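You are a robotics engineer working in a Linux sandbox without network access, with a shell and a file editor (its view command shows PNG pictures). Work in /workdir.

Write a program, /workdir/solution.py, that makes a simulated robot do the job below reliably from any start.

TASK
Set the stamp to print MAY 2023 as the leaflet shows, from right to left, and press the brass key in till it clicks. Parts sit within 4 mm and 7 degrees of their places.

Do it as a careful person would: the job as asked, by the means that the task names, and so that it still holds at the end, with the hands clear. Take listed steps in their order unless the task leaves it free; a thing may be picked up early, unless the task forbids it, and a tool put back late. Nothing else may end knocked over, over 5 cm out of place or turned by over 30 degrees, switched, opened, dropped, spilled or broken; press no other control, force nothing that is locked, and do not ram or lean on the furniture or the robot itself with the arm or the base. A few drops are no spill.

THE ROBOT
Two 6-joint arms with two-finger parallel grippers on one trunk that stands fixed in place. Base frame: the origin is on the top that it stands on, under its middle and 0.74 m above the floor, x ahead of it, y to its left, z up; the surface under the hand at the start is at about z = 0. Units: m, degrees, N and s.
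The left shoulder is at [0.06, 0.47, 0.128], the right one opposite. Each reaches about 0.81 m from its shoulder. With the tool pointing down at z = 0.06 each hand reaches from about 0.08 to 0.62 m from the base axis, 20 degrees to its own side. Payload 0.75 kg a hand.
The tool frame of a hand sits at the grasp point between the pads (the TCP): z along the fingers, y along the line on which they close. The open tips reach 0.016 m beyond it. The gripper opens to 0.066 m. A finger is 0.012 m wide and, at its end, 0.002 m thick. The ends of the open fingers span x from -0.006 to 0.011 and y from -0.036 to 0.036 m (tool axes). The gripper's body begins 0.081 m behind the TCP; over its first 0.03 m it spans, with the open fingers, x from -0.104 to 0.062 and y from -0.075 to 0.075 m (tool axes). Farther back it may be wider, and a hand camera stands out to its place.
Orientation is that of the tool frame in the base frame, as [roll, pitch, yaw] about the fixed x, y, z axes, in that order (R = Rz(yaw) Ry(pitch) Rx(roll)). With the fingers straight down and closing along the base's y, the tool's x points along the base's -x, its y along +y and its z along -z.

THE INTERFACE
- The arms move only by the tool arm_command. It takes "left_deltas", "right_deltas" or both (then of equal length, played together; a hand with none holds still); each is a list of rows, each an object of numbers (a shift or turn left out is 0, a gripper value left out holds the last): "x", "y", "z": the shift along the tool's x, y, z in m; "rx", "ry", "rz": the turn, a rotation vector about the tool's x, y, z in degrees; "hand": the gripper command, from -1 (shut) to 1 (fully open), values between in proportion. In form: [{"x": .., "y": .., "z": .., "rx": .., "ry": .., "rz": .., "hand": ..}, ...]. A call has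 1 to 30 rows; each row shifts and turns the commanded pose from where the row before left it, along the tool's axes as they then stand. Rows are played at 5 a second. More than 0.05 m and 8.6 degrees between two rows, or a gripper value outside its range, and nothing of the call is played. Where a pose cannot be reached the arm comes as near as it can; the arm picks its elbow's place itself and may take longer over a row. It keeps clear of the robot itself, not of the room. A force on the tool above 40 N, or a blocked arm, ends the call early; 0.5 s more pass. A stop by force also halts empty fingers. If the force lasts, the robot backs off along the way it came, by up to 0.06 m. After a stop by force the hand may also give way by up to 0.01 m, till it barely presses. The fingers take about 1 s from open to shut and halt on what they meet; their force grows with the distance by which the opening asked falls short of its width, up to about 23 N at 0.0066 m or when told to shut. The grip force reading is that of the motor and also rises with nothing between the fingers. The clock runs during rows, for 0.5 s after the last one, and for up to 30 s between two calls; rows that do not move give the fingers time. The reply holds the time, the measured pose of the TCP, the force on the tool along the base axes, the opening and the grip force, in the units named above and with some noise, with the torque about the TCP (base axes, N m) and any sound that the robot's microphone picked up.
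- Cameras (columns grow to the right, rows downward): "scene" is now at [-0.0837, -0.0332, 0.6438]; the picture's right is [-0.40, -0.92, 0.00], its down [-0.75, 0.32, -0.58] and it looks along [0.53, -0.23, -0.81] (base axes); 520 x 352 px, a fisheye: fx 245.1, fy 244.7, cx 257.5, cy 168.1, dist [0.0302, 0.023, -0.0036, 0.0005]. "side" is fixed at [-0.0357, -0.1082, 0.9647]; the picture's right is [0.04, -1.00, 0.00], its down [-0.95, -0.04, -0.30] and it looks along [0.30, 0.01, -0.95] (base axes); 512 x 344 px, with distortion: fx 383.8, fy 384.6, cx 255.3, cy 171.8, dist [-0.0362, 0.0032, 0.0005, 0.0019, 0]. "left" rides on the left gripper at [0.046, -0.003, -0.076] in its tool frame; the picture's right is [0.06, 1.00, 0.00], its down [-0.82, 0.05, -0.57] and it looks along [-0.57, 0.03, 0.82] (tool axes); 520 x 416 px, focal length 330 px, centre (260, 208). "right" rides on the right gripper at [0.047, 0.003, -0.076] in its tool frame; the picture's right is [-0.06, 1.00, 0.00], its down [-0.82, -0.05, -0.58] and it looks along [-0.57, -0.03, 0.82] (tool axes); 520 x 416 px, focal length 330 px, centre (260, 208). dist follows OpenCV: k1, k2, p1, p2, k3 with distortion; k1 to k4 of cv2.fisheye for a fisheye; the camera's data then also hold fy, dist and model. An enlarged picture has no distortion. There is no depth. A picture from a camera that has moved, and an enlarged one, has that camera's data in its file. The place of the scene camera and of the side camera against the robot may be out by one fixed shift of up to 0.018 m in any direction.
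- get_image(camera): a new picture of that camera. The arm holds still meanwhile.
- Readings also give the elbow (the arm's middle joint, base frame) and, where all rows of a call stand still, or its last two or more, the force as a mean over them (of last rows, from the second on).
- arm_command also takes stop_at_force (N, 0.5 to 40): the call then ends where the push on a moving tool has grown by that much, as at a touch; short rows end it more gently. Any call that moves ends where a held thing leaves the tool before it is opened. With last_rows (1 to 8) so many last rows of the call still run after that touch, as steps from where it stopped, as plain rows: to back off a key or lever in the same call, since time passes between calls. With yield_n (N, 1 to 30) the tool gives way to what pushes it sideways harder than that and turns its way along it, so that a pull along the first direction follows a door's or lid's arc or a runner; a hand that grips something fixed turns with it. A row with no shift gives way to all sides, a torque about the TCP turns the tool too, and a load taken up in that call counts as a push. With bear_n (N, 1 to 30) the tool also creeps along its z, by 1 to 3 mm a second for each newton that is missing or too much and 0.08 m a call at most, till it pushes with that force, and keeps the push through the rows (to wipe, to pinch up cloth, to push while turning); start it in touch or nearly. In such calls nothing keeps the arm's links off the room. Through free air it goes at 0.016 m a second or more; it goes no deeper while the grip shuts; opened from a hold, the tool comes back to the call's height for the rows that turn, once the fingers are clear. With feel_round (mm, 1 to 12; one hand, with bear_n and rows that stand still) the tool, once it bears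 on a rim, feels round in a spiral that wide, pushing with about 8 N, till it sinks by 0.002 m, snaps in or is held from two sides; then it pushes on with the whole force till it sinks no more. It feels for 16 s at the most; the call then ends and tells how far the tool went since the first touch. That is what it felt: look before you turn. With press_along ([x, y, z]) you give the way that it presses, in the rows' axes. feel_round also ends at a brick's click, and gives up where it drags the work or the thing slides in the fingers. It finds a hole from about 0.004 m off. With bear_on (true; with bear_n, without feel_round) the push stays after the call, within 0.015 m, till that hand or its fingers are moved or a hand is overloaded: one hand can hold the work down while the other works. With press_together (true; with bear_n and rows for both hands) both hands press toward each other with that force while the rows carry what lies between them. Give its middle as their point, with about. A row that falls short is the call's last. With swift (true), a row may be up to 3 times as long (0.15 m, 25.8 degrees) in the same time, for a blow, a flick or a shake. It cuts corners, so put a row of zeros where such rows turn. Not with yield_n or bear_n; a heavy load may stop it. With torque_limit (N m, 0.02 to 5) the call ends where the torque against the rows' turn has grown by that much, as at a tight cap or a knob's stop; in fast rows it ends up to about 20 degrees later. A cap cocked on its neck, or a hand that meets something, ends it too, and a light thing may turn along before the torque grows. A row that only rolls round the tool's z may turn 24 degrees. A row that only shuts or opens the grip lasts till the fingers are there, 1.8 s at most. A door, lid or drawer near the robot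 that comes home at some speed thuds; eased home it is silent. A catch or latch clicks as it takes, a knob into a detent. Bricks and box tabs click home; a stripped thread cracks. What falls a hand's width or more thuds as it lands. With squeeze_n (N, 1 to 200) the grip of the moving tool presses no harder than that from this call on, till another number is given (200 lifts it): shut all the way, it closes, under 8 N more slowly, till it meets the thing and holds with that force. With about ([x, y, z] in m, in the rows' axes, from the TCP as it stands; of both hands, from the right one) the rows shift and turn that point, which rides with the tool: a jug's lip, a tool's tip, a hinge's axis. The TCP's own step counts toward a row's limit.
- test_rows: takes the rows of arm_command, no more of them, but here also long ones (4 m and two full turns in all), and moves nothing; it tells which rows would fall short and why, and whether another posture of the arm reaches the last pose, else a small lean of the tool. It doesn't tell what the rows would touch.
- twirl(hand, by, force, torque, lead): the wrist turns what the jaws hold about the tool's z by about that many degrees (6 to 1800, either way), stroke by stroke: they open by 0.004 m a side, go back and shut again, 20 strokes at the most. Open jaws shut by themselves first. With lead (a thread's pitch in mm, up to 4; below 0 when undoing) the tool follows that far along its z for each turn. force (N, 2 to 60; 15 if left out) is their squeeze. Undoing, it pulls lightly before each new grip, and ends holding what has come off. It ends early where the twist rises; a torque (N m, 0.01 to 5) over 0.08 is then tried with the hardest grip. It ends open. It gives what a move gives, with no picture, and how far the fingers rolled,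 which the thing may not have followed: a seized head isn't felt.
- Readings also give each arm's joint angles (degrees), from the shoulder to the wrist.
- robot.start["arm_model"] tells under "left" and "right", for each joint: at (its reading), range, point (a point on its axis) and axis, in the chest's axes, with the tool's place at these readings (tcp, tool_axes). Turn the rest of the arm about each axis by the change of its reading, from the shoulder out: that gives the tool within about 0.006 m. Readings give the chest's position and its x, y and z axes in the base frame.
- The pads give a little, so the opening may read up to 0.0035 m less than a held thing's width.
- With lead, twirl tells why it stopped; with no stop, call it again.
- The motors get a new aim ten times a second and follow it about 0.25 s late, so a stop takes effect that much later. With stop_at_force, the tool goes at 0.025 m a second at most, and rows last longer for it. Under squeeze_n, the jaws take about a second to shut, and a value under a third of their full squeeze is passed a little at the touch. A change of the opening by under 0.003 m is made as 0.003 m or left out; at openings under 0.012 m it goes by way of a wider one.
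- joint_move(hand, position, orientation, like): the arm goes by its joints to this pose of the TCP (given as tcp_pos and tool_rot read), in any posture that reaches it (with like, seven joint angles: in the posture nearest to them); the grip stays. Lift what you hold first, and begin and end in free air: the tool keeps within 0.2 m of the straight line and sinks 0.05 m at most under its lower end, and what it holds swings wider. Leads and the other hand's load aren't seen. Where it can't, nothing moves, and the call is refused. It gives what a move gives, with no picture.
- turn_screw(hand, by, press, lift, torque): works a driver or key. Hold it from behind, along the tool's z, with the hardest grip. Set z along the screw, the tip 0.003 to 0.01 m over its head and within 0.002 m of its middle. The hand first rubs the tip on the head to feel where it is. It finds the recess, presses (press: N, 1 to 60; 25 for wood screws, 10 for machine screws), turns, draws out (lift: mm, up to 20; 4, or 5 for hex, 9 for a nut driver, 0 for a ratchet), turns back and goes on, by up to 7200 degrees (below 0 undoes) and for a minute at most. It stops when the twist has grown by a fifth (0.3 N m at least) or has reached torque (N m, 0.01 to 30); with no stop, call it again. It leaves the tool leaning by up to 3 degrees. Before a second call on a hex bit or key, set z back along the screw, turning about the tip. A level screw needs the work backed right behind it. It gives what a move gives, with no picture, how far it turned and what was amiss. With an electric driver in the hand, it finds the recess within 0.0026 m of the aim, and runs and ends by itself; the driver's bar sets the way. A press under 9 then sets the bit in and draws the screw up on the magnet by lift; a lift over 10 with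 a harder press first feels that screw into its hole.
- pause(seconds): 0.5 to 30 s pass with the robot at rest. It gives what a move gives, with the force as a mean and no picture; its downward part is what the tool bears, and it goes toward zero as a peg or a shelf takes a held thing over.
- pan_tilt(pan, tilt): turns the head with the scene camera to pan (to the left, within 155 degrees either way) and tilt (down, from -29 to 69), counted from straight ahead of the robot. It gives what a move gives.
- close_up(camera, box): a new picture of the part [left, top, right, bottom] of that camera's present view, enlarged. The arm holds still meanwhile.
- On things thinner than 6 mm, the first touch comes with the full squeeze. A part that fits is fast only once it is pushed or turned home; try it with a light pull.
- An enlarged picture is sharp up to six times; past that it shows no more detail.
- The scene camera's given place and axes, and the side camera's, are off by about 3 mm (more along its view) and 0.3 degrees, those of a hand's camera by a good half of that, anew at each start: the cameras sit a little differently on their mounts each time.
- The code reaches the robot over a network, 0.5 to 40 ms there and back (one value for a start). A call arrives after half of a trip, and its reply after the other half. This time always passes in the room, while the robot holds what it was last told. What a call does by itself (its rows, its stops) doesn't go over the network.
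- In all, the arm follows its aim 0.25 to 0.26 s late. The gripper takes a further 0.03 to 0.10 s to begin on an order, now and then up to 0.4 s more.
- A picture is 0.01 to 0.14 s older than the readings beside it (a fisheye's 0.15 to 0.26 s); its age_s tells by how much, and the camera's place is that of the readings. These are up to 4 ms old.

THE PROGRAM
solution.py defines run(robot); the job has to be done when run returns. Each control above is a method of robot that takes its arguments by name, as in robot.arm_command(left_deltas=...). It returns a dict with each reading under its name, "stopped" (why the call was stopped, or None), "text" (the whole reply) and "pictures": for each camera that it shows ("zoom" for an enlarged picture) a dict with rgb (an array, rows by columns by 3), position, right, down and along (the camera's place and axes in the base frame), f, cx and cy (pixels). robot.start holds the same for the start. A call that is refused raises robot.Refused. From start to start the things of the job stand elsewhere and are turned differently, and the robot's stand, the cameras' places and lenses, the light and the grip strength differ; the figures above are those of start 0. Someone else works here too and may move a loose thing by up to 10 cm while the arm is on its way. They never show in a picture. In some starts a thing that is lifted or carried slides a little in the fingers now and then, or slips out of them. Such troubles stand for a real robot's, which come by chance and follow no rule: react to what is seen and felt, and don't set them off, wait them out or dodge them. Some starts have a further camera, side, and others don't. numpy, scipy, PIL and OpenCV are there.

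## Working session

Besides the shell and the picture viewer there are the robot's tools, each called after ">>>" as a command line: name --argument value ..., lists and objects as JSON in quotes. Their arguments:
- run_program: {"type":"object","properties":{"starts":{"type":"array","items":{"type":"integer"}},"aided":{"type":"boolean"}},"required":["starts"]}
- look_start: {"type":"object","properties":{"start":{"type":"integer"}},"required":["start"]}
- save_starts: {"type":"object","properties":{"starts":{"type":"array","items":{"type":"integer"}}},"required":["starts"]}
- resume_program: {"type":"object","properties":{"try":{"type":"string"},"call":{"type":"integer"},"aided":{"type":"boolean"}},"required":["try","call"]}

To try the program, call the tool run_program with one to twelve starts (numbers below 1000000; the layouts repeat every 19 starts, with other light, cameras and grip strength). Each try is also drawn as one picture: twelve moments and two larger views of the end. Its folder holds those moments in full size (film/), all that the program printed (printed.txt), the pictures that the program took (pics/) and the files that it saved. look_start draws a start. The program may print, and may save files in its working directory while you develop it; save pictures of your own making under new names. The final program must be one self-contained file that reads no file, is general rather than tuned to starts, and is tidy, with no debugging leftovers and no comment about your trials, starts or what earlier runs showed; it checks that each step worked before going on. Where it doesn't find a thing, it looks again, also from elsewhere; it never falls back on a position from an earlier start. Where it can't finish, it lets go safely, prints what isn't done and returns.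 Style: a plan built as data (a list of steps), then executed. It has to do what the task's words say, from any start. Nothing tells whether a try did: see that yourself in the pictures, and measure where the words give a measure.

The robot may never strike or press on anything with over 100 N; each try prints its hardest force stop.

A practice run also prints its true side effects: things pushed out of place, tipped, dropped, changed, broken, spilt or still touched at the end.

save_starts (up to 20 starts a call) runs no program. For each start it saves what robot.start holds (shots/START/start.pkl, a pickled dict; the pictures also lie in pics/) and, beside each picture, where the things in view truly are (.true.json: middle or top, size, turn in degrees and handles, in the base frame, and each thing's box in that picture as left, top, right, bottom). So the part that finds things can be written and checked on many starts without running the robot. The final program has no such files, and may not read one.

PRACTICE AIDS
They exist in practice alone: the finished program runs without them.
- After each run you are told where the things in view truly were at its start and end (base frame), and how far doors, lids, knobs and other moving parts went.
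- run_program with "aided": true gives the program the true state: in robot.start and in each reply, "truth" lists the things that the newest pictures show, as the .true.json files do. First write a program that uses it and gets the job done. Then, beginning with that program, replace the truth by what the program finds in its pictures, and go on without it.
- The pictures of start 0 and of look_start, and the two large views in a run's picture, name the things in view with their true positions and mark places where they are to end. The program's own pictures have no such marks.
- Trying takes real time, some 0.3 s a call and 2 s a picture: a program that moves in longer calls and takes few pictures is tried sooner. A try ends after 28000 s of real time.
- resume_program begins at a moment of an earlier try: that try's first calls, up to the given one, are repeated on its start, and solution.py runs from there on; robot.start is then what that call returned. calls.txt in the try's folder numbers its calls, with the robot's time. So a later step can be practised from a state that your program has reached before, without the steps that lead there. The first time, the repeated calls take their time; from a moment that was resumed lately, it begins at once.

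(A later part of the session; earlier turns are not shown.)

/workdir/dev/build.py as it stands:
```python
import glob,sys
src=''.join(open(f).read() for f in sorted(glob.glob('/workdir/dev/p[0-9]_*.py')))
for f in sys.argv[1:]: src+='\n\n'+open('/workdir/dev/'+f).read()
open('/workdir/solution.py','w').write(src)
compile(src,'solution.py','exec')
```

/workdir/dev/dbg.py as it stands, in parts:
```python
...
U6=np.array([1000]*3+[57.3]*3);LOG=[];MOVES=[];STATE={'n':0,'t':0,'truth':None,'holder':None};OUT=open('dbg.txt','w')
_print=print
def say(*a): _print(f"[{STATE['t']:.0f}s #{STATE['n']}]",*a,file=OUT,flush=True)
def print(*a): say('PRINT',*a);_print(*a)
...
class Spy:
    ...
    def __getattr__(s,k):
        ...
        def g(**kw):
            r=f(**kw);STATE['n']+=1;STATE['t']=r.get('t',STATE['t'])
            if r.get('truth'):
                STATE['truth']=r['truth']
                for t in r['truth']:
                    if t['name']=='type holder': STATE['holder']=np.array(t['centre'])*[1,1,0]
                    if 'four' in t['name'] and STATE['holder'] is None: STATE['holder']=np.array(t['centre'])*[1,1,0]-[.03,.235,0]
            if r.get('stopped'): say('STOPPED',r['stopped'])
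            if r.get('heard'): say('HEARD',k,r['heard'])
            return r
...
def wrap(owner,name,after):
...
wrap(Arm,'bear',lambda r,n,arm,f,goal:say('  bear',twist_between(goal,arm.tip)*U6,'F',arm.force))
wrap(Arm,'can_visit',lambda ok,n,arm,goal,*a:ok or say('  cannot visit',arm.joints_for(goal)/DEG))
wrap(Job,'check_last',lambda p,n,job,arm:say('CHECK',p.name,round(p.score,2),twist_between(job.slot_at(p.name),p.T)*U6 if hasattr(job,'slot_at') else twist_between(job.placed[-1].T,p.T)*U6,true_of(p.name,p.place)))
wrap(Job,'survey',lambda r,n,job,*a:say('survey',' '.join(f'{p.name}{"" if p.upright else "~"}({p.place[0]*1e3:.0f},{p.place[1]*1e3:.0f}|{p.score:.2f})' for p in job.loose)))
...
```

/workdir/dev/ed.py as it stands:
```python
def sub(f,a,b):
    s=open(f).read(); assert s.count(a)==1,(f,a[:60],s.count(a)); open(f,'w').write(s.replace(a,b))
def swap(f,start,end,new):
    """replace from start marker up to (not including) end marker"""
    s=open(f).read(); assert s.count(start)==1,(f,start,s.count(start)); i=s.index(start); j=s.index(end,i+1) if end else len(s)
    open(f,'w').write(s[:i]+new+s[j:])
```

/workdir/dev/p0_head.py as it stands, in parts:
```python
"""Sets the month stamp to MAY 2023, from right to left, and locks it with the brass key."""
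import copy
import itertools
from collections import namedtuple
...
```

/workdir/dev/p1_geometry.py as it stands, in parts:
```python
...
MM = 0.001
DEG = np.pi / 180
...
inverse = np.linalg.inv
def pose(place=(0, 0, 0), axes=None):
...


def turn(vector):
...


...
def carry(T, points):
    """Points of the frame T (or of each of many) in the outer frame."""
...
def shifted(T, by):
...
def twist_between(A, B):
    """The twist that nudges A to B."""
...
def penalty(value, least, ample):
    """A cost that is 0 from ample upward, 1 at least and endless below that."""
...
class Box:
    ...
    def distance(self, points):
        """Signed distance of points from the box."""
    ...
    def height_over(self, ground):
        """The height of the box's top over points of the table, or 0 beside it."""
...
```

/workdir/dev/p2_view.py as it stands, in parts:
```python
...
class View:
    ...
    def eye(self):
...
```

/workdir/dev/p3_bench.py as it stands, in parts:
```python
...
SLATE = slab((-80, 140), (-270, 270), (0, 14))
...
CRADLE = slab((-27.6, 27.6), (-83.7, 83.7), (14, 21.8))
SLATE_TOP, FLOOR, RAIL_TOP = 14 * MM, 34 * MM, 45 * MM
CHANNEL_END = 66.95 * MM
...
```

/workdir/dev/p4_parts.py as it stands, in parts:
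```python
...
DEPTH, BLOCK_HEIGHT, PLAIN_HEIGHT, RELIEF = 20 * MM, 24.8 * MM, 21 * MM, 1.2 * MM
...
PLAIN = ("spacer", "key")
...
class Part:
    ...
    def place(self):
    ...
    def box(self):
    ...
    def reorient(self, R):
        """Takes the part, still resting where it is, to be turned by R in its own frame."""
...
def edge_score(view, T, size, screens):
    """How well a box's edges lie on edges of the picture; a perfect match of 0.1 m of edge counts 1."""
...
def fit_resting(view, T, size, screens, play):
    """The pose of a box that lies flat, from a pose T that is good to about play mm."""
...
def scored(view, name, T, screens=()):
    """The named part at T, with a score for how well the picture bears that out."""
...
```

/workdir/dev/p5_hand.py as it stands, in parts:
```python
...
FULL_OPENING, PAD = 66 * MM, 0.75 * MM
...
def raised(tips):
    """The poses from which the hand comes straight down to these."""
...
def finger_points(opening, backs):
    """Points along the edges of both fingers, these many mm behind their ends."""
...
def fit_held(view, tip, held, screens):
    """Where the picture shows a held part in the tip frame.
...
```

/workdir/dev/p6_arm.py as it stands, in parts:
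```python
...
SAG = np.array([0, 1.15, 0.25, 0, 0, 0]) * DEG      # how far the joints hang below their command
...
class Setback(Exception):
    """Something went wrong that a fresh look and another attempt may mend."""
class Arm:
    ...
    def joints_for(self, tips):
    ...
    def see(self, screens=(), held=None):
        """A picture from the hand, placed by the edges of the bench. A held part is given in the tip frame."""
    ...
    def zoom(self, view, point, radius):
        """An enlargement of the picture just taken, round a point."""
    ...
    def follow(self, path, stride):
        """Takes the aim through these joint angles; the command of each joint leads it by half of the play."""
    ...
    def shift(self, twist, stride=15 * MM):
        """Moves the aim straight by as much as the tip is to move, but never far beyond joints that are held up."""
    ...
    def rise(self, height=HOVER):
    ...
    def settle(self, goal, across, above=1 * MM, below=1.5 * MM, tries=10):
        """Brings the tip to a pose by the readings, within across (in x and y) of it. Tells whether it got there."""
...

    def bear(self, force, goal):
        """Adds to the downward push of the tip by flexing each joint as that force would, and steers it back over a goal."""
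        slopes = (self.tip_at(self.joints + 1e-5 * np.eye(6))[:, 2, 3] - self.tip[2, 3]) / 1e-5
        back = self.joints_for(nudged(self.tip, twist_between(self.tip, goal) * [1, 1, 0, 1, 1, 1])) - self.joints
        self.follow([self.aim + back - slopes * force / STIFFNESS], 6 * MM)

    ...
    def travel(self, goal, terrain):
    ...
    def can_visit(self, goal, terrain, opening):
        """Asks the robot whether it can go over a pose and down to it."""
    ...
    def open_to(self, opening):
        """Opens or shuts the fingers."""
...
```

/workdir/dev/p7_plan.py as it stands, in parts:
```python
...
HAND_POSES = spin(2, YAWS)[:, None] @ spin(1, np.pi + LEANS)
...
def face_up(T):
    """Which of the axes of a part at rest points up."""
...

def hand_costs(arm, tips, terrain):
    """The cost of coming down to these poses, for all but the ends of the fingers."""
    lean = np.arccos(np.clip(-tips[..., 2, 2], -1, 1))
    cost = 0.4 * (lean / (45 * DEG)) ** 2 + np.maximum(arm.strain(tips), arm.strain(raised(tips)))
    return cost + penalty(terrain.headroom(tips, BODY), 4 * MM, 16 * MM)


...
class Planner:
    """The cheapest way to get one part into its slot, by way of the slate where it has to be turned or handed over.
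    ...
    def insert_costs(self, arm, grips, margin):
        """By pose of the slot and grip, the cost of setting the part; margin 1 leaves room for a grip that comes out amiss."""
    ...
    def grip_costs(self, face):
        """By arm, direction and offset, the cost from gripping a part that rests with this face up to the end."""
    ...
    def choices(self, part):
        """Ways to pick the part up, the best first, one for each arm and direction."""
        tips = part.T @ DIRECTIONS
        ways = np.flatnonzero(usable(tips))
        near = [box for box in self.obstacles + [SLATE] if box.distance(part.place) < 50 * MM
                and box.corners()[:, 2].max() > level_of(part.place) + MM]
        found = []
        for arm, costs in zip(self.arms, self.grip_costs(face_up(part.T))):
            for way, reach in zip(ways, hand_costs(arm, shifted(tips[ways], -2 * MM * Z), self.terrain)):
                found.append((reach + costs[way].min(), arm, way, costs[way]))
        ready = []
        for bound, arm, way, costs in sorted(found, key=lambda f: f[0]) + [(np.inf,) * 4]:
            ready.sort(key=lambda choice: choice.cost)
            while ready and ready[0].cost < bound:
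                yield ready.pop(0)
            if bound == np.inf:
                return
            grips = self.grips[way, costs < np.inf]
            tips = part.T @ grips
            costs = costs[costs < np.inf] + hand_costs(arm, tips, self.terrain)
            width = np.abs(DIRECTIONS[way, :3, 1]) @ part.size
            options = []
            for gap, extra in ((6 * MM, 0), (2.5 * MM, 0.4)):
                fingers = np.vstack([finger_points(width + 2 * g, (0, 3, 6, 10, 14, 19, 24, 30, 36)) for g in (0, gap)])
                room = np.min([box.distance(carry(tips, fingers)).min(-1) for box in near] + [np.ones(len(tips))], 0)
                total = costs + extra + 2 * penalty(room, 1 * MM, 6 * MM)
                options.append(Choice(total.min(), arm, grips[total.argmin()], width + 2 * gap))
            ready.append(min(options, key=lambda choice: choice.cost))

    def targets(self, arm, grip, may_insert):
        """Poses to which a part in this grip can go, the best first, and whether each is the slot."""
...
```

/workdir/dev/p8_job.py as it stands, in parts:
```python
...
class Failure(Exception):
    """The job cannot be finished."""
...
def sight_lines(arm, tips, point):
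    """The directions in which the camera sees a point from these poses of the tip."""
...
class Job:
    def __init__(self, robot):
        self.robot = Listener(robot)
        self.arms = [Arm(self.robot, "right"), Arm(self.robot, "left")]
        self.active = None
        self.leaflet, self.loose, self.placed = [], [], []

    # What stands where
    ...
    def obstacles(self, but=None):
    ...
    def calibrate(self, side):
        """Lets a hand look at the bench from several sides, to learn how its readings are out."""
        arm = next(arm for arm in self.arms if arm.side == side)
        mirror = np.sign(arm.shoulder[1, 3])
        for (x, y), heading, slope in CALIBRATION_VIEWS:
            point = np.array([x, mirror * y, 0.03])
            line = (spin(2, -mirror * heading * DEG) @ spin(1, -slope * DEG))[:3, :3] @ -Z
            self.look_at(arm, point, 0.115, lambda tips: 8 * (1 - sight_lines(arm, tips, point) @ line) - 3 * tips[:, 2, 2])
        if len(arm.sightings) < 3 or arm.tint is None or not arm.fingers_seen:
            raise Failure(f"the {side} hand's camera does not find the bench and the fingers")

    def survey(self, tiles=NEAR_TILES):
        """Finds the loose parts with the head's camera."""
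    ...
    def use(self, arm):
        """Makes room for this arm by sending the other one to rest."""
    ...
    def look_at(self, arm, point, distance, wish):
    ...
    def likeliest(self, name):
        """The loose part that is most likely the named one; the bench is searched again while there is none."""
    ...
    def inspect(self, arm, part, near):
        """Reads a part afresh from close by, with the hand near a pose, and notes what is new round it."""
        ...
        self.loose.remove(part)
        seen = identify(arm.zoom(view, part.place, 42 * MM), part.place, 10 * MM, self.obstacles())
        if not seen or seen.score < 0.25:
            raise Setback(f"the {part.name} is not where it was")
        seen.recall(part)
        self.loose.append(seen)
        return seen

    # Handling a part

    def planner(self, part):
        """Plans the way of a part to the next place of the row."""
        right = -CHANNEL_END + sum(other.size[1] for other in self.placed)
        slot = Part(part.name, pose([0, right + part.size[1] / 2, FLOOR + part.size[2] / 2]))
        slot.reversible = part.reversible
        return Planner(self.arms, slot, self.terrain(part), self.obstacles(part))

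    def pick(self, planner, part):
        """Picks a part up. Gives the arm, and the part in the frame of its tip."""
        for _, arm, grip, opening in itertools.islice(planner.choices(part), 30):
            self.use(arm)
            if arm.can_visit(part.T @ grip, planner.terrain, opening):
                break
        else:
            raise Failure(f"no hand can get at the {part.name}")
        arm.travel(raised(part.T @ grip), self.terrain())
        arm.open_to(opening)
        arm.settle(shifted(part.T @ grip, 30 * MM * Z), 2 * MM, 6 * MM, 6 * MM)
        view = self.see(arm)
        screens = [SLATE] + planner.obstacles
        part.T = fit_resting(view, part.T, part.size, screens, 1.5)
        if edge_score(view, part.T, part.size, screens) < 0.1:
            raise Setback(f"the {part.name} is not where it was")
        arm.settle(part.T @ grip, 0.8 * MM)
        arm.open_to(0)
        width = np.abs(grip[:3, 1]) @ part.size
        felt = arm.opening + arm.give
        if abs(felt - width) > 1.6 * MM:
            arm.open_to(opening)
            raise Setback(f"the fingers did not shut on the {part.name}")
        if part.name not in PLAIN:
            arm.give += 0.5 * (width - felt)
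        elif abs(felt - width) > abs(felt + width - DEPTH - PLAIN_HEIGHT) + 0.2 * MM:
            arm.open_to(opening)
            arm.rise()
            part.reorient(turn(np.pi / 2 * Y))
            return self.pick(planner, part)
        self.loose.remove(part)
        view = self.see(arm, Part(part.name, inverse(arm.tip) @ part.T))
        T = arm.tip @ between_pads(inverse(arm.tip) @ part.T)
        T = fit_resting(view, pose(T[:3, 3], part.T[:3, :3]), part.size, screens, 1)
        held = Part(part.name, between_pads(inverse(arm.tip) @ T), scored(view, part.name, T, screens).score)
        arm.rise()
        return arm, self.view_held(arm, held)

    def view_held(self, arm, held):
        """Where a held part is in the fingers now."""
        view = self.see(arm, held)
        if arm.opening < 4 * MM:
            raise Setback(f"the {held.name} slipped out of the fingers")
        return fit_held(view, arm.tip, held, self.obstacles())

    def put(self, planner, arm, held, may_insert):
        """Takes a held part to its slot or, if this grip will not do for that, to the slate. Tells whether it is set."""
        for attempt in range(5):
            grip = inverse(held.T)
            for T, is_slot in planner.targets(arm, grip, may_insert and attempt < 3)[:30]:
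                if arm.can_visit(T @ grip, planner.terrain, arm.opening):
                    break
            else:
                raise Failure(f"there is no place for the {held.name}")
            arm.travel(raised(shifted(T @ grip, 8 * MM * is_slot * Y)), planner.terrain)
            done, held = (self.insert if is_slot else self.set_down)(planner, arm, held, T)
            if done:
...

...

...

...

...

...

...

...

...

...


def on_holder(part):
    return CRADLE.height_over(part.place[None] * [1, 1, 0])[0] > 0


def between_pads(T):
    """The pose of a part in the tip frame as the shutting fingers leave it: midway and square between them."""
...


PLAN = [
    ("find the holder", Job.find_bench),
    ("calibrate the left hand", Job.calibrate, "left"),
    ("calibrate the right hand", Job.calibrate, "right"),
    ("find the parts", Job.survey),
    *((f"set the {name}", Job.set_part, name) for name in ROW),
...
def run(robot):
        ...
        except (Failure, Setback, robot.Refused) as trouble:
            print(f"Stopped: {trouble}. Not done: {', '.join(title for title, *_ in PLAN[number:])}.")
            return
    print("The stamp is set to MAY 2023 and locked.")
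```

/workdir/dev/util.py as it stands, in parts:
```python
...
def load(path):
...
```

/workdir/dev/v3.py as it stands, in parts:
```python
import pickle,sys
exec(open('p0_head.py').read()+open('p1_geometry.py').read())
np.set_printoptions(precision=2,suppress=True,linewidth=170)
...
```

```bash
cd /workdir; ls; ls -d tries/* 2>/dev/null | tail -30; cat dev/x2.py; cat dev/lib.py | head -50; cat dev/sh.py; cat dev/lay.py
```

```text
dev
mont.py
pics
runs
shots
solution.py
start0
truth.txt
def run(robot):
    global PLAY
    np.set_printoptions(precision=2,suppress=True,linewidth=200)
    P0=PLAY.copy()
    for side,y in(('right',.0),('left',-.02)):
        arm=Arm(robot,side);arm.go_by_joints(arm.rest)
    for side,y in(('right',.0),('left',-.0)):
        arm=Arm(robot,side);arm.go_by_joints(arm.rest)
        goal=pose([.28,y,.13])@spin(2,-np.pi/2)@spin(1,np.pi)
        arm.follow(np.linspace(arm.aim,arm.joints_for(goal)-SAG,20),40*MM)
        for k in (0,1,1.15):
            PLAY=P0*k;rng=np.random.default_rng(0);E=[];N=[];D=[];U=[]
            for i in range(6):
                arm.settle(shifted(goal,20*MM*Z),2*MM,5*MM,5*MM)
                g=shifted(goal,np.r_[rng.uniform(-2,2,2),0]*MM);n=0
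                while n<8 and not arm.settle(g,np.array([.45,.6])*MM,3*MM,2*MM,tries=0):
                    arm.settle(g,np.array([.45,.6])*MM,3*MM,2*MM,tries=1);n+=1
                N.append(n)
                if i%2: arm.shift(np.r_[0,0,3*MM,0,0,0],5*MM)
                a=arm.tip;arm.shift(np.r_[0,0,-5*MM,0,0,0],5*MM);D.append(twist_between(a,arm.tip)[:3]*1e3+[0,0,5])
                arm.shift(np.r_[0,0,-8*MM,0,0,0],5*MM)
                a=arm.tip;arm.shift(np.r_[0,0,6*MM,0,0,0],5*MM);U.append(twist_between(a,arm.tip)[:3]*1e3-[0,0,6])
            D=np.array(D);U=np.array(U)
            print(side,k,'steps',N,'down rms',np.sqrt((D[::2]**2).mean(0)),'after reversal',np.sqrt((D[1::2]**2).mean(0)),D[1::2].mean(0),'up mean',U.mean(0),'sd',U.std(0))
        arm.go_by_joints(arm.rest)
import glob as _g,pickle,os,sys,time
from util import load,data,mont,bgr
for _f in sorted(_g.glob('/workdir/dev/p[0-9]_*.py')): exec(compile(open(_f).read(),_f,'exec'))
np.set_printoptions(precision=2,suppress=True,linewidth=170)
U6=np.array([1000]*3+[57.3]*3)
RUNS=['010_start14','010_start17','010_start2','013_start0','013_start7','013_start9']
def holder_of(d): return np.r_[np.array([t for t in d['truth'] if 'four' in t['name']][0]['centre'])[:2]-[0.03,0.235],0]
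def tiles_of(d):
    V=[View(e['pic']) for e in d['D'] if e['tag']=='tile'];T=pose(holder_of(d))
    f=align(V,T,bench_model(),spread(15,1),[40,20,10,5,3,2]);f=align(V,f.T,bench_model(rails=True),spread(15,1),[2,2])
    for v in V: v.T=inverse(f.T)@v.T
    return V,f
def dots(im,P,col=(0,255,0),s=1,r=14):
    for p in np.reshape(P,(-1,2)):
        if abs(p).max()<5000: cv2.circle(im,tuple(np.round(((p+.5)*s-.5)*16).astype(int)),r,col,-1,cv2.LINE_AA,4)
    return im
def pic(v,s=1): return cv2.resize(v.rgb[:,:,::-1],None,fx=s,fy=s,interpolation=cv2.INTER_CUBIC).copy()
NAMES={'letter m':'M','letter a':'A','letter y':'Y','figure two':'2','figure zero':'0','figure three':'3','letter j':'J','letter n':'N','letter u':'U','figure four':'4','blank spacer':'spacer','locking key':'key'}
def name_of(t):
    for k,v in NAMES.items():
        if t['name'].startswith(k): return v
def draw_box(im,v,T,size,col=(0,255,0),s=1,r=10): return dots(im,v.trace(T,*box_model(np.array(size))(v,T))[2],col,s,r)
def crop(v,point,boxes,n=200,mm=32):
    c=v.project(point);s=n/2/(mm*MM*v.f/v.depth(point));M=np.c_[np.eye(2)*s,n/2-c*s]
    im=cv2.warpAffine(v.rgb[:,:,::-1].copy(),M,(n,n),flags=cv2.INTER_CUBIC)
    for T,size,col in boxes: dots(im,v.trace(T,*box_model(np.array(size))(v,T))[2]*s+M[:,2],col,r=9)
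    return im
def text(im,t,y=12): cv2.putText(im,t,(2,y),0,.42,(0,0,0),3);cv2.putText(im,t,(2,y),0,.42,(255,255,255),1);return im
# usage: sh.py run n1 n2 ... : montage of the hand pictures with the held fit drawn
from lib import *
import glob
def runlog(run):
    run=glob.glob(f'/workdir/runs/{run}*')[0]
    LOG=pickle.load(open(run+'/log.pkl','rb'))
    F=sorted([f for f in glob.glob(run+'/pics/*.png') if ('left' in f[-10:] or 'right' in f[-10:]) and not os.path.basename(f).startswith('000')],key=lambda f:int(os.path.basename(f).split('_')[0]))
    for e,f in zip(LOG,F): e['file']=f
    return {e['n']:e for e in LOG}
def view_of(e):
    v=View(load(e['file']),e['T']); hide_fingers(v,e['tip'],e['opening'])
    if e['tint'] is not None: v.log-=e['tint']
    return v
def grid_out(ims,c,out='/tmp/m.png'):
    while len(ims)%c: ims.append(ims[0]*0)
    cv2.imwrite(out,np.vstack([np.hstack(ims[i:i+c]) for i in range(0,len(ims),c)]))
if __name__=='__main__':
    L=runlog(sys.argv[1]);ims=[]
    for a in sys.argv[2:]:
        e=L[min(L,key=lambda n:abs(n-int(a)))]; v=view_of(e); im=pic(v,1)
        if e.get('fit') is not None and not os.environ.get('RAW'): draw_box(im,v,e['tip']@e['fit'],SIZES[e['held'][0]],r=8)
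        if not os.environ.get('FULL'): im=cv2.resize(im[60:340,110:410],None,fx=1.4,fy=1.4,interpolation=cv2.INTER_CUBIC)
        ims.append(text(im,str(e['n'])))
    grid_out(ims,int(os.environ.get('C',3)))
import json,glob,sys
from lib import name_of
for s in map(int,sys.argv[1:] or range(19)):
    T={}
    for f in sorted(glob.glob(f'/workdir/shots/{s}/pics/*.true.json')):
        d=json.load(open(f))
        for t in (d if isinstance(d,list) else d['things']): T[(t['name'],tuple(t['centre']))]=t
    h=([t['centre'] for t in T.values() if 'four' in t['name']]+[[t['centre'][0]+.03,t['centre'][1]+.235] for t in T.values() if 'type holder' in t['name']]+[[0,0]])[0]
    print(s,f'H({h[0]*1e3-30:.0f},{h[1]*1e3-235:.0f})',' '.join(f"{name_of(t)[:2]}{'~' if t.get('tilt',0)>30 else ''}({t['centre'][0]*1e3:.0f},{t['centre'][1]*1e3:.0f})" for t in T.values() if name_of(t) and name_of(t) not in 'JNU4'))
```

```bash
cd /workdir/dev; ls ../runs | tail -14; python3 lay.py; cat > /tmp/d.py <<'E'
import pickle,glob,numpy as np
np.set_printoptions(precision=1,suppress=True,linewidth=200)
for r in sorted(glob.glob('/workdir/runs/023*')):
    M=pickle.load(open(r+'/moves.pkl','rb'))
    out=[]
    for a,b in zip(M,M[1:]):
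        c=(b['cmd'][:3,3]-a['cmd'][:3,3])*1e3;d=(b['tip'][:3,3]-a['tip'][:3,3])*1e3
        if a['side']==b['side'] and -8<c[2]<-1.5 and a['tip'][2,3]>.07: out.append((round(c[2],1),round(d[2],1)))
    print(r,[(float(a),float(b)) for a,b in out[:25]])
E
python3 /tmp/d.py
```

```text
023_start15
023_start8
024_start15
024_start2
024_start7
024_start9
025_start1
025_start2
025_start3
025_start6
025_start7
025_start9
026_start2
026_start9
0 H(300,-75) M(233,6) A(369,53) Y(253,-71) sp~(456,-35) 2(428,118) 0(279,-386) 2(186,97) 3(391,-68) ke~(451,-210)
1 H(200,-25) M(329,49) A(158,-142) Y(121,-170) sp(315,152) 2(219,122) 0~(82,61) 2(248,66) 3(284,123) ke~(259,-312)
2 H(300,-25) M(365,-89) A~(190,231) Y(398,-51) sp~(266,262) 2(189,-126) 0(433,27) 2(254,-117) 3(222,-188) ke~(308,-126)
3 H(300,-25) M(202,-80) A(424,168) Y(432,1) sp(408,-110) 2(319,-323) 0(379,10) 2(379,-47) 3~(465,-193) ke~(222,-205)
4 H(150,-25) M(96,-48) A(282,-141) Y(225,-264) sp(83,-95) 2(254,-90) 0(251,-16) 2(274,29) 3(215,16) ke~(308,-191)
5 H(300,-75) M~(189,-28) A(396,132) Y(227,-228) sp(390,-88) 2(432,-33) 0(432,-139) 2(266,54) 3(207,-285) ke~(269,-385)
6 H(200,-25) M(331,135) A~(93,89) Y(137,-353) sp(268,102) 2(176,115) 0(330,53) 2(270,207) 3(307,-94) ke~(227,-331)
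7 H(300,-25) M(411,152) A(385,-103) Y(338,-160) sp(297,110) 2~(180,-69) 0~(466,-115) 2(365,159) 3(437,107) ke~(185,-155)
8 H(200,-25) M(325,46) A(245,-140) Y(334,-63) sp(326,108) 2(132,134) 0(292,-322) 2(145,178) 3(125,-3) ke~(328,-205)
9 H(250,-25) M~(146,235) A(381,159) Y(144,-111) sp(363,-36) 2(273,-245) 0(348,-122) 2(383,42) 3(204,10) ke~(183,-89)
10 H(250,-25) M(190,-22) A(340,-109) Y(339,-279) sp(365,28) 2~(132,-226) 0(293,40) 2(194,-67) 3(156,-279) ke~(156,-183)
11 H(250,-75) M(194,37) A(136,-210) Y(154,-44) sp(401,130) 2~(127,-104) 0(354,-338) 2(386,-70) 3(358,-119) ke~(157,-315)
12 H(300,-25) M(363,-73) A(396,-24) Y(373,-156) sp(321,-150) 2(377,-326) 0(236,-321) 2(225,199) 3(320,-322) ke~(180,-195)
13 H(200,-25) M(274,-121) A(137,235) Y(307,-241) sp~(90,-77) 2(89,-203) 0~(149,-321) 2(209,83) 3(174,-124) ke~(130,-131)
14 H(200,-75) M(301,-86) A~(375,-200) Y~(88,-39) sp(272,27) 2~(278,-362) 0~(361,-153) 2~(104,107) 3~(378,82) ke~(193,-387)
15 H(300,-25) M(200,128) A~(249,265) Y(234,23) sp(389,184) 2(430,-117) 0(387,-267) 2(277,-134) 3(241,68) ke~(434,-66)
16 H(200,-25) M(200,-153) A(306,18) Y(130,11) sp~(362,-35) 2~(84,-308) 0(245,54) 2(304,-84) 3~(371,-215) ke~(294,-263)
17 H(200,-25) M(300,41) A~(93,-21) Y~(353,-82) sp(275,-5) 2~(190,-320) 0~(375,-187) 2(160,-149) 3(184,-222) ke~(128,-287)
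18 H(300,-25) M(413,129) A(379,90) Y(286,-130) sp(226,-62) 2(364,43) 0(191,-296) 2(266,98) 3~(187,108) ke~(203,-174)
/workdir/runs/023_start0 [(-7.9, -7.0), (-6.6, 0.1), (-6.7, -6.6), (-1.9, -1.8), (-7.1, -1.6), (-5.7, -1.1), (-4.8, -4.8), (-3.9, 12.8), (-6.3, -6.8), (-4.1, 0.8), (-3.7, 9.2), (-6.5, -7.1), (-1.9, 14.4), (-6.8, -7.1), (-5.5, 2.3), (-5.9, -7.2), (-6.5, -3.5), (-3.5, 1.5), (-5.6, -4.9), (-4.1, 18.3), (-2.0, -1.4), (-5.3, -4.0), (-5.5, -1.8), (-5.7, 7.9), (-7.2, 15.2)]
/workdir/runs/023_start12 [(-2.4, 4.6), (-6.7, -5.4), (-7.1, -4.1), (-3.6, -0.7), (-3.0, -1.8), (-3.5, -1.7), (-1.9, 14.0), (-7.1, -8.3), (-2.9, -3.5), (-3.8, 11.2), (-6.5, -6.3), (-2.8, 7.9), (-6.8, -7.6), (-4.6, 0.5), (-6.5, -6.5), (-2.0, 11.6), (-6.4, -7.0), (-4.9, -7.7), (-4.6, 2.1), (-7.7, -10.8), (-5.7, -3.0), (-3.5, 9.2), (-7.3, -9.8)]
/workdir/runs/023_start15 [(-5.6, 7.7), (-6.0, -8.4), (-3.8, -5.6), (-2.1, 4.9), (-4.9, 2.4), (-7.3, -0.7), (-6.7, -2.3), (-4.7, -4.1), (-3.6, -0.0), (-3.6, -3.3), (-2.3, 15.4), (-6.4, -8.3), (-1.6, 12.8), (-6.8, -8.6), (-4.3, -4.6), (-2.6, 11.0), (-5.3, -7.5), (-5.7, -5.1), (-4.6, -3.8), (-4.9, 17.0), (-6.4, -6.8), (-3.2, 17.2)]
/workdir/runs/023_start8 [(-6.8, -7.5), (-7.2, -3.7), (-4.1, -2.1), (-3.8, 9.0), (-5.4, -6.4), (-3.2, -5.0), (-5.8, -5.1), (-6.4, -2.6), (-4.2, -0.4), (-3.9, -1.2), (-3.0, 14.7), (-5.9, -7.3), (-2.9, 7.6), (-4.7, -2.2), (-5.8, -6.6), (-2.3, 4.3), (-6.8, -7.4), (-1.9, -4.4), (-1.6, 11.1), (-7.1, -7.5), (-3.0, 13.7), (-6.1, -7.8), (-4.6, -5.6), (-3.0, 9.6), (-4.4, 10.5)]
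```

```bash
cd /workdir/dev; cp -r /workdir/dev /tmp/dev_ctx5; cat > /tmp/e.py <<'E'
import sys; sys.path.insert(0,'/workdir/dev')
from ed import *
J='p8_job.py'
sub(J,"""        self.active = None
        self.leaflet,""","""        self.active = None      # the arm at work; the other one is at rest
        self.held = None        # the part in its fingers, in the frame of its tip
        self.leaflet,""")
sub(J,"""            self.look_at(arm, point, 0.115, lambda tips: 8 * (1 - sight_lines(arm, tips, point) @ line) - 3 * tips[:, 2, 2])
""","""            with contextlib.suppress(Setback):
                self.look_at(arm, point, 0.115, lambda tips: 8 * (1 - sight_lines(arm, tips, point) @ line) - 3 * tips[:, 2, 2])
""")
sub('p0_head.py',"import copy\n","import contextlib\nimport copy\n")
swap(J,"    # Handling a part\n","def on_holder(part):",'''    # Handling a part

    @property
    def row_end(self):
        """Where the row of the parts that are set ends on the left."""
        return -CHANNEL_END + sum(part.size[1] for part in self.placed)

    def planner(self, part):
        """Plans the way of a part to its slot: the next place of the row or, for the key, the channel's left end."""
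        y = CHANNEL_END - part.size[1] / 2 if part.name == "key" else self.row_end + part.size[1] / 2
        slot = Part(part.name, pose([0, y, FLOOR + part.size[2] / 2]))
        slot.reversible = part.reversible
        return Planner(self.arms, slot, self.terrain(part), self.obstacles(part))

    def fetch(self, name):
        """Goes to the part that seems to be the named one and, if a close look bears that out, picks it up."""
        part = self.likeliest(name)
        if not on_holder(part):
            choice = next(self.planner(part).choices(part), None)
            if choice is None:
                raise Failure(f"no hand can get at the {name}")
            part = self.inspect(choice.arm, part, part.T @ choice.grip)
        if part.name == name or not part.upright and part.odds.get(name, -1) > -0.3:
            self.pick(part)

    def pick(self, part):
        self.plan = self.planner(part)
        for _, arm, grip, opening in itertools.islice(self.plan.choices(part), 30):
            self.use(arm)
            if arm.can_visit(part.T @ grip, self.plan.terrain, opening):
                break
        else:
            raise Failure(f"no hand can get at the {part.name}")
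        arm.travel(raised(part.T @ grip), self.terrain())
        arm.open_to(opening)
        arm.settle(shifted(part.T @ grip, 30 * MM * Z), 2 * MM, 6 * MM, 6 * MM)
        view = self.see(arm)
        screens = [SLATE] + self.plan.obstacles
        part.T = fit_resting(view, part.T, part.size, screens, 1.5)
        if edge_score(view, part.T, part.size, screens) < 0.1 and not on_holder(part):
            raise Setback(f"the {part.name} is not where it was")
        arm.settle(part.T @ grip, 0.8 * MM)
        arm.open_to(0)
        width = np.abs(grip[:3, 1]) @ part.size
        felt = arm.opening + arm.give
        if abs(felt - width) > 1.6 * MM:
            arm.open_to(max(opening, felt + 5 * MM))
            self.loose.remove(part)
            raise Setback(f"the fingers did not shut on the {part.name}")
        if part.name not in PLAIN:
            arm.give += 0.5 * (width - felt)
        elif abs(felt - width) > abs(felt + width - DEPTH - PLAIN_HEIGHT) + 0.2 * MM and not on_holder(part):
            arm.open_to(opening)
            arm.rise()
            part.reorient(turn(np.pi / 2 * Y))
            return self.pick(part)
        self.loose.remove(part)
        view = self.see(arm, Part(part.name, inverse(arm.tip) @ part.T))
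        T = arm.tip @ between_pads(inverse(arm.tip) @ part.T)
        T = fit_resting(view, pose(T[:3, 3], part.T[:3, :3]), part.size, screens, 1)
        self.held = Part(part.name, between_pads(inverse(arm.tip) @ T), scored(view, part.name, T, screens).score)
        self.may_insert = part.upright
        if on_holder(part):
            arm.draw_up(16 * MM)
        arm.rise()
        self.view_held()

    def view_held(self):
        """Sees where the held part is in the fingers now. Tells whether it has slid."""
        arm, before = self.active, self.held
        view = self.see(arm, before)
        if arm.opening < 4 * MM:
            raise Setback(f"the {before.name} slipped out of the fingers")
        self.held = fit_held(view, arm.tip, before, self.obstacles())
        slide = twist_between(before.T, self.held.T)
        return np.linalg.norm(slide[:3]) > 2 * MM or np.linalg.norm(slide[3:]) > 4 * DEG

    def put(self):
        """Takes the held part to its slot or, if this grip will not do for that, to the slate."""
        arm = self.active
        for attempt in range(6):
            grip = inverse(self.held.T)
            for T, is_slot in self.plan.targets(arm, grip, self.may_insert and attempt < 3)[:30]:
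                if arm.can_visit(T @ grip, self.plan.terrain, arm.opening):
                    break
            else:
                raise Failure(f"there is no place for the {self.held.name}")
            arm.travel(raised(shifted(T @ grip, 6 * MM * is_slot * Y)), self.plan.terrain)
            (self.insert if is_slot else self.set_down)(T)
            if not self.held:
                return
            arm.rise()
        raise Failure(f"the {self.held.name} cannot be put down")

    def let_go(self, T):
        """Opens the fingers and lifts the hand. Gives the part that is left at T."""
        part, width = Part(self.held.name, T, 1.0), np.abs(self.held.T[1, :3]) @ self.held.size
        part.handled, part.reversible = True, self.plan.slot.reversible
        self.active.open_to(width + 14 * MM)
        self.held = None
        self.active.rise()
        return part

    def set_down(self, T):
        arm = self.active
        arm.settle(shifted(T @ inverse(self.held.T), 20 * MM * Z), 3 * MM, 6 * MM, 6 * MM)
        if not self.view_held():
            arm.settle(T @ inverse(self.held.T), 3 * MM, 0.7 * MM, 3 * MM, tries=4)
            self.loose.append(self.let_go(T))

    def insert(self, T):
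        """Lowers the held part into the channel a little beside its slot at T, and slides it home."""
        arm, width = self.active, self.held.size[1]
        gap = min(3 * MM, 0.4 * (CHANNEL_END - self.row_end - width))
        entry = self.row_end + gap + width / 2 - T[1, 3]
        over = RAIL_TOP - FLOOR + 3 * MM

        def tip(left, up, ahead=0.0):
            return shifted(T, [ahead, left, up]) @ inverse(self.held.T)
        arm.settle(tip(entry + 4 * MM, over + 22 * MM), 2 * MM, 5 * MM, 5 * MM)
        self.view_held()
        for ahead in (0, 0, 0.7 * MM, -0.7 * MM):
            if self.plan.insert_costs(arm, inverse(self.held.T)[None], 0).min() == np.inf:
                return
            arm.settle(tip(entry + 2 * MM, over + 4 * MM), 1.5 * MM, 3 * MM, 3 * MM)
            self.view_held()
            arm.settle(tip(entry, over, ahead), np.array([0.4 * MM, max(gap / 2, 0.5 * MM)]), 3 * MM, 2 * MM, tries=6)
            arm.lower(tip(entry, -0.5 * MM, ahead))
            self.view_held()
            if (arm.tip @ self.held.T)[2, 3] < T[2, 3] + 3.5 * MM:
                for _ in range(3):
                    miss = twist_between(arm.tip, tip(-1.5 * MM * np.sign(entry), 0))[1]
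                    if miss * entry < 0:
                        arm.shift(np.r_[0, miss, 0, 0, 0, 0], 3 * MM)
                self.placed.append(self.let_go(T))
                self.check_last()
                return

    def check_last(self):
        """Looks at the part that was set last."""
        arm, part = self.active, self.placed[-1]
        view = arm.zoom(self.see(arm), part.place, 42 * MM)
        screens = self.obstacles(part)
        return scored(view, part.name, fit_resting(view, part.T, part.size, screens, 1.5), screens)

    def recover(self):
        """Lifts the hand after a setback and, unless it still holds its part, looks the bench over."""
        if self.active:
            self.active.rise()
        if self.held and self.active.opening > 4 * MM:
            self.view_held()
        else:
            self.held = None
            self.survey()

    def set_part(self, name):
        """Brings the named part into the next place of the row."""
        count, upset = len(self.placed), False
        for _ in range(14):
            try:
                if upset:
                    self.recover()
                upset = False
                if not self.held:
                    self.fetch(name)
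                if self.held:
                    self.robot.sounds = ""
                    self.put()
            except Setback as setback:
                print(f"{setback}; looking again")
                upset = True
            if len(self.placed) > count:
                return
        raise Failure(f"the {name} could not be set")

    def lock(self):
        """Presses the key in. Its ends look alike but it latches only one way up: if it does not click, it is turned over."""
        for _ in range(4):
            for _ in range(2):
                if not self.robot.clicked:
                    with contextlib.suppress(Setback):
                        self.press_key()
            if self.robot.clicked:
                return
            print("The key does not click; turning it over")
            key = self.placed.pop()
            key.reorient(turn(np.pi * X) if key.T[2, 2] > 0 else np.eye(3))
            key.reversible = False
            self.loose.append(key)
            self.set_part("key")
        raise Failure("the key does not click")

    def press_key(self):
        """Pushes on the key with the shut fingertips, harder and harder, till it clicks."""
        block, key = self.placed[-2:]
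        tips = shifted(HAND_POSES.reshape(-1, 4, 4), key.place + key.size[2] / 2 * Z)
        room = block.box.distance(carry(tips, finger_points(0, (0, 3, 6, 9)))).min(-1)
        terrain = self.terrain()
        costs = np.array([hand_costs(arm, tips, terrain) + 0.2 * np.linalg.norm(arm.joints_for(tips) - arm.joints, axis=1)
                          for arm in self.arms]) + penalty(room, 1 * MM, 3.5 * MM) + 20 * (1 + tips[:, 2, 2])
        for k, i in zip(*np.unravel_index(np.argsort(costs, None)[:20], costs.shape)):
            arm, tip = self.arms[k], tips[i]
            self.use(arm)
            if arm.can_visit(tip, terrain, 0):
                break
        else:
            raise Failure("no hand can get at the key")
        arm.travel(raised(tip), terrain)
        arm.open_to(0)
        arm.settle(shifted(tip, 14 * MM * Z), 1.5 * MM, 4 * MM, 4 * MM)
        self.see(arm)
        arm.settle(shifted(tip, 4 * MM * Z), 0.8 * MM, 3 * MM, 3 * MM)
        arm.shift(twist_between(arm.tip, shifted(tip, -2 * MM * Z)), 4 * MM)
        for _ in range(8):
            if self.robot.clicked or arm.force[2] > 26:
                break
            arm.bear(2.5, tip)
        arm.follow([arm.joints - SAG], 6 * MM)
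        arm.rise()
        arm.open_to(FULL_OPENING)
        self.check_last()

    def finish(self):
        """Sets down what is still held and takes the hands away."""
        if self.held:
            self.may_insert = False
            self.put()
        if self.active:
            self.active.rise()
        self.use(None)


''')
sub(J,"""        self.leaflet, self.loose, self.placed = [], [], []
""","""        self.plan, self.may_insert = None, False        # its way to the row, and whether it was read standing upright
        self.leaflet, self.loose, self.placed = [], [], []
""")
sub(J,"""            print(f"Stopped: {trouble}. Not done: {', '.join(title for title, *_ in PLAN[number:])}.")
            return
""","""            print(f"Stopped: {trouble}. Not done: {', '.join(title for title, *_ in PLAN[number:])}.")
            with contextlib.suppress(Failure, Setback, robot.Refused):
                job.finish()
            return
""")
A='p6_arm.py'
sub(A,"    def bear(self, force, goal):",'''    def lower(self, goal):
        """Comes down toward a pose in short steps, till the tip is there or held up."""
        lag = 0.0
        while lag < 6 * MM and twist_between(self.tip, goal)[2] < -1.2 * MM:
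            miss, height = twist_between(self.tip, goal), self.tip[2, 3]
            miss[2] = np.clip(miss[2], -4.5 * MM, -3 * MM)
            self.shift(miss * [0.5, 0.5, 1, 0.5, 0.5, 0.5], 5 * MM)
            lag = max(lag - miss[2] - 1.5 * (height - self.tip[2, 3]), 0)

    def draw_up(self, height):
        """Lifts the tip in short steps that keep it on the plumb line."""
        start = self.tip
        for up in np.linspace(0, height, 5)[1:]:
            self.shift(twist_between(self.tip, shifted(start, up * Z)), 5 * MM)

    def bear(self, force, goal):''')
P='p7_plan.py'
sub(P,"""        found = []
        for arm, costs in zip(self.arms, self.grip_costs(face_up(part.T))):
            for way, reach in zip(ways, hand_costs(arm, shifted(tips[ways], -2 * MM * Z), self.terrain)):
                found.append((reach + costs[way].min(), arm, way, costs[way]))
""","""        wedging = 20 * on_holder(part) * (1 + tips[:, 2, 2:3])
        found = []
        for arm, costs in zip(self.arms, self.grip_costs(face_up(part.T)) + wedging):
            for way, reach in zip(ways, hand_costs(arm, shifted(tips[ways], -2 * MM * Z), self.terrain)):
                found.append((reach + costs[way].min(), arm, way, costs[way]))
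""")
swap(J,"def on_holder(part):","def between_pads","")
sub(P,"def hand_costs(arm, tips, terrain):",'''def on_holder(part):
    return CRADLE.height_over(part.place[None] * [1, 1, 0])[0] > 0


def hand_costs(arm, tips, terrain):''')
D='dbg.py'
sub(D,"            r=f(**kw);STATE['n']+=1;","            if STATE['n']>CAP: raise SystemError('call cap')\n            r=f(**kw);STATE['n']+=1;")
sub(D,"_print=print\n","_print=print;CAP=1500\n")
sub(D,"lambda p,n,job,arm:say('CHECK'","lambda p,n,job:say('CHECK'")
sub(D,"wrap(Arm,'can_visit'","wrap(Arm,'lower',lambda r,n,arm,goal:say('  lower',STATE['n']-n,twist_between(goal,arm.tip)*U6,'F',arm.force))\nwrap(Arm,'can_visit'")
E
python3 /tmp/e.py && python3 build.py dbg.py && grep -h "sim " ../runs/023*/printed.txt
```

```text
sim 1358 calls 1135 real 2508 cpu 248
sim 687 calls 571 real 1105 cpu 118
sim 706 calls 550 real 1133 cpu 125
sim 573 calls 509 real 917 cpu 91
```

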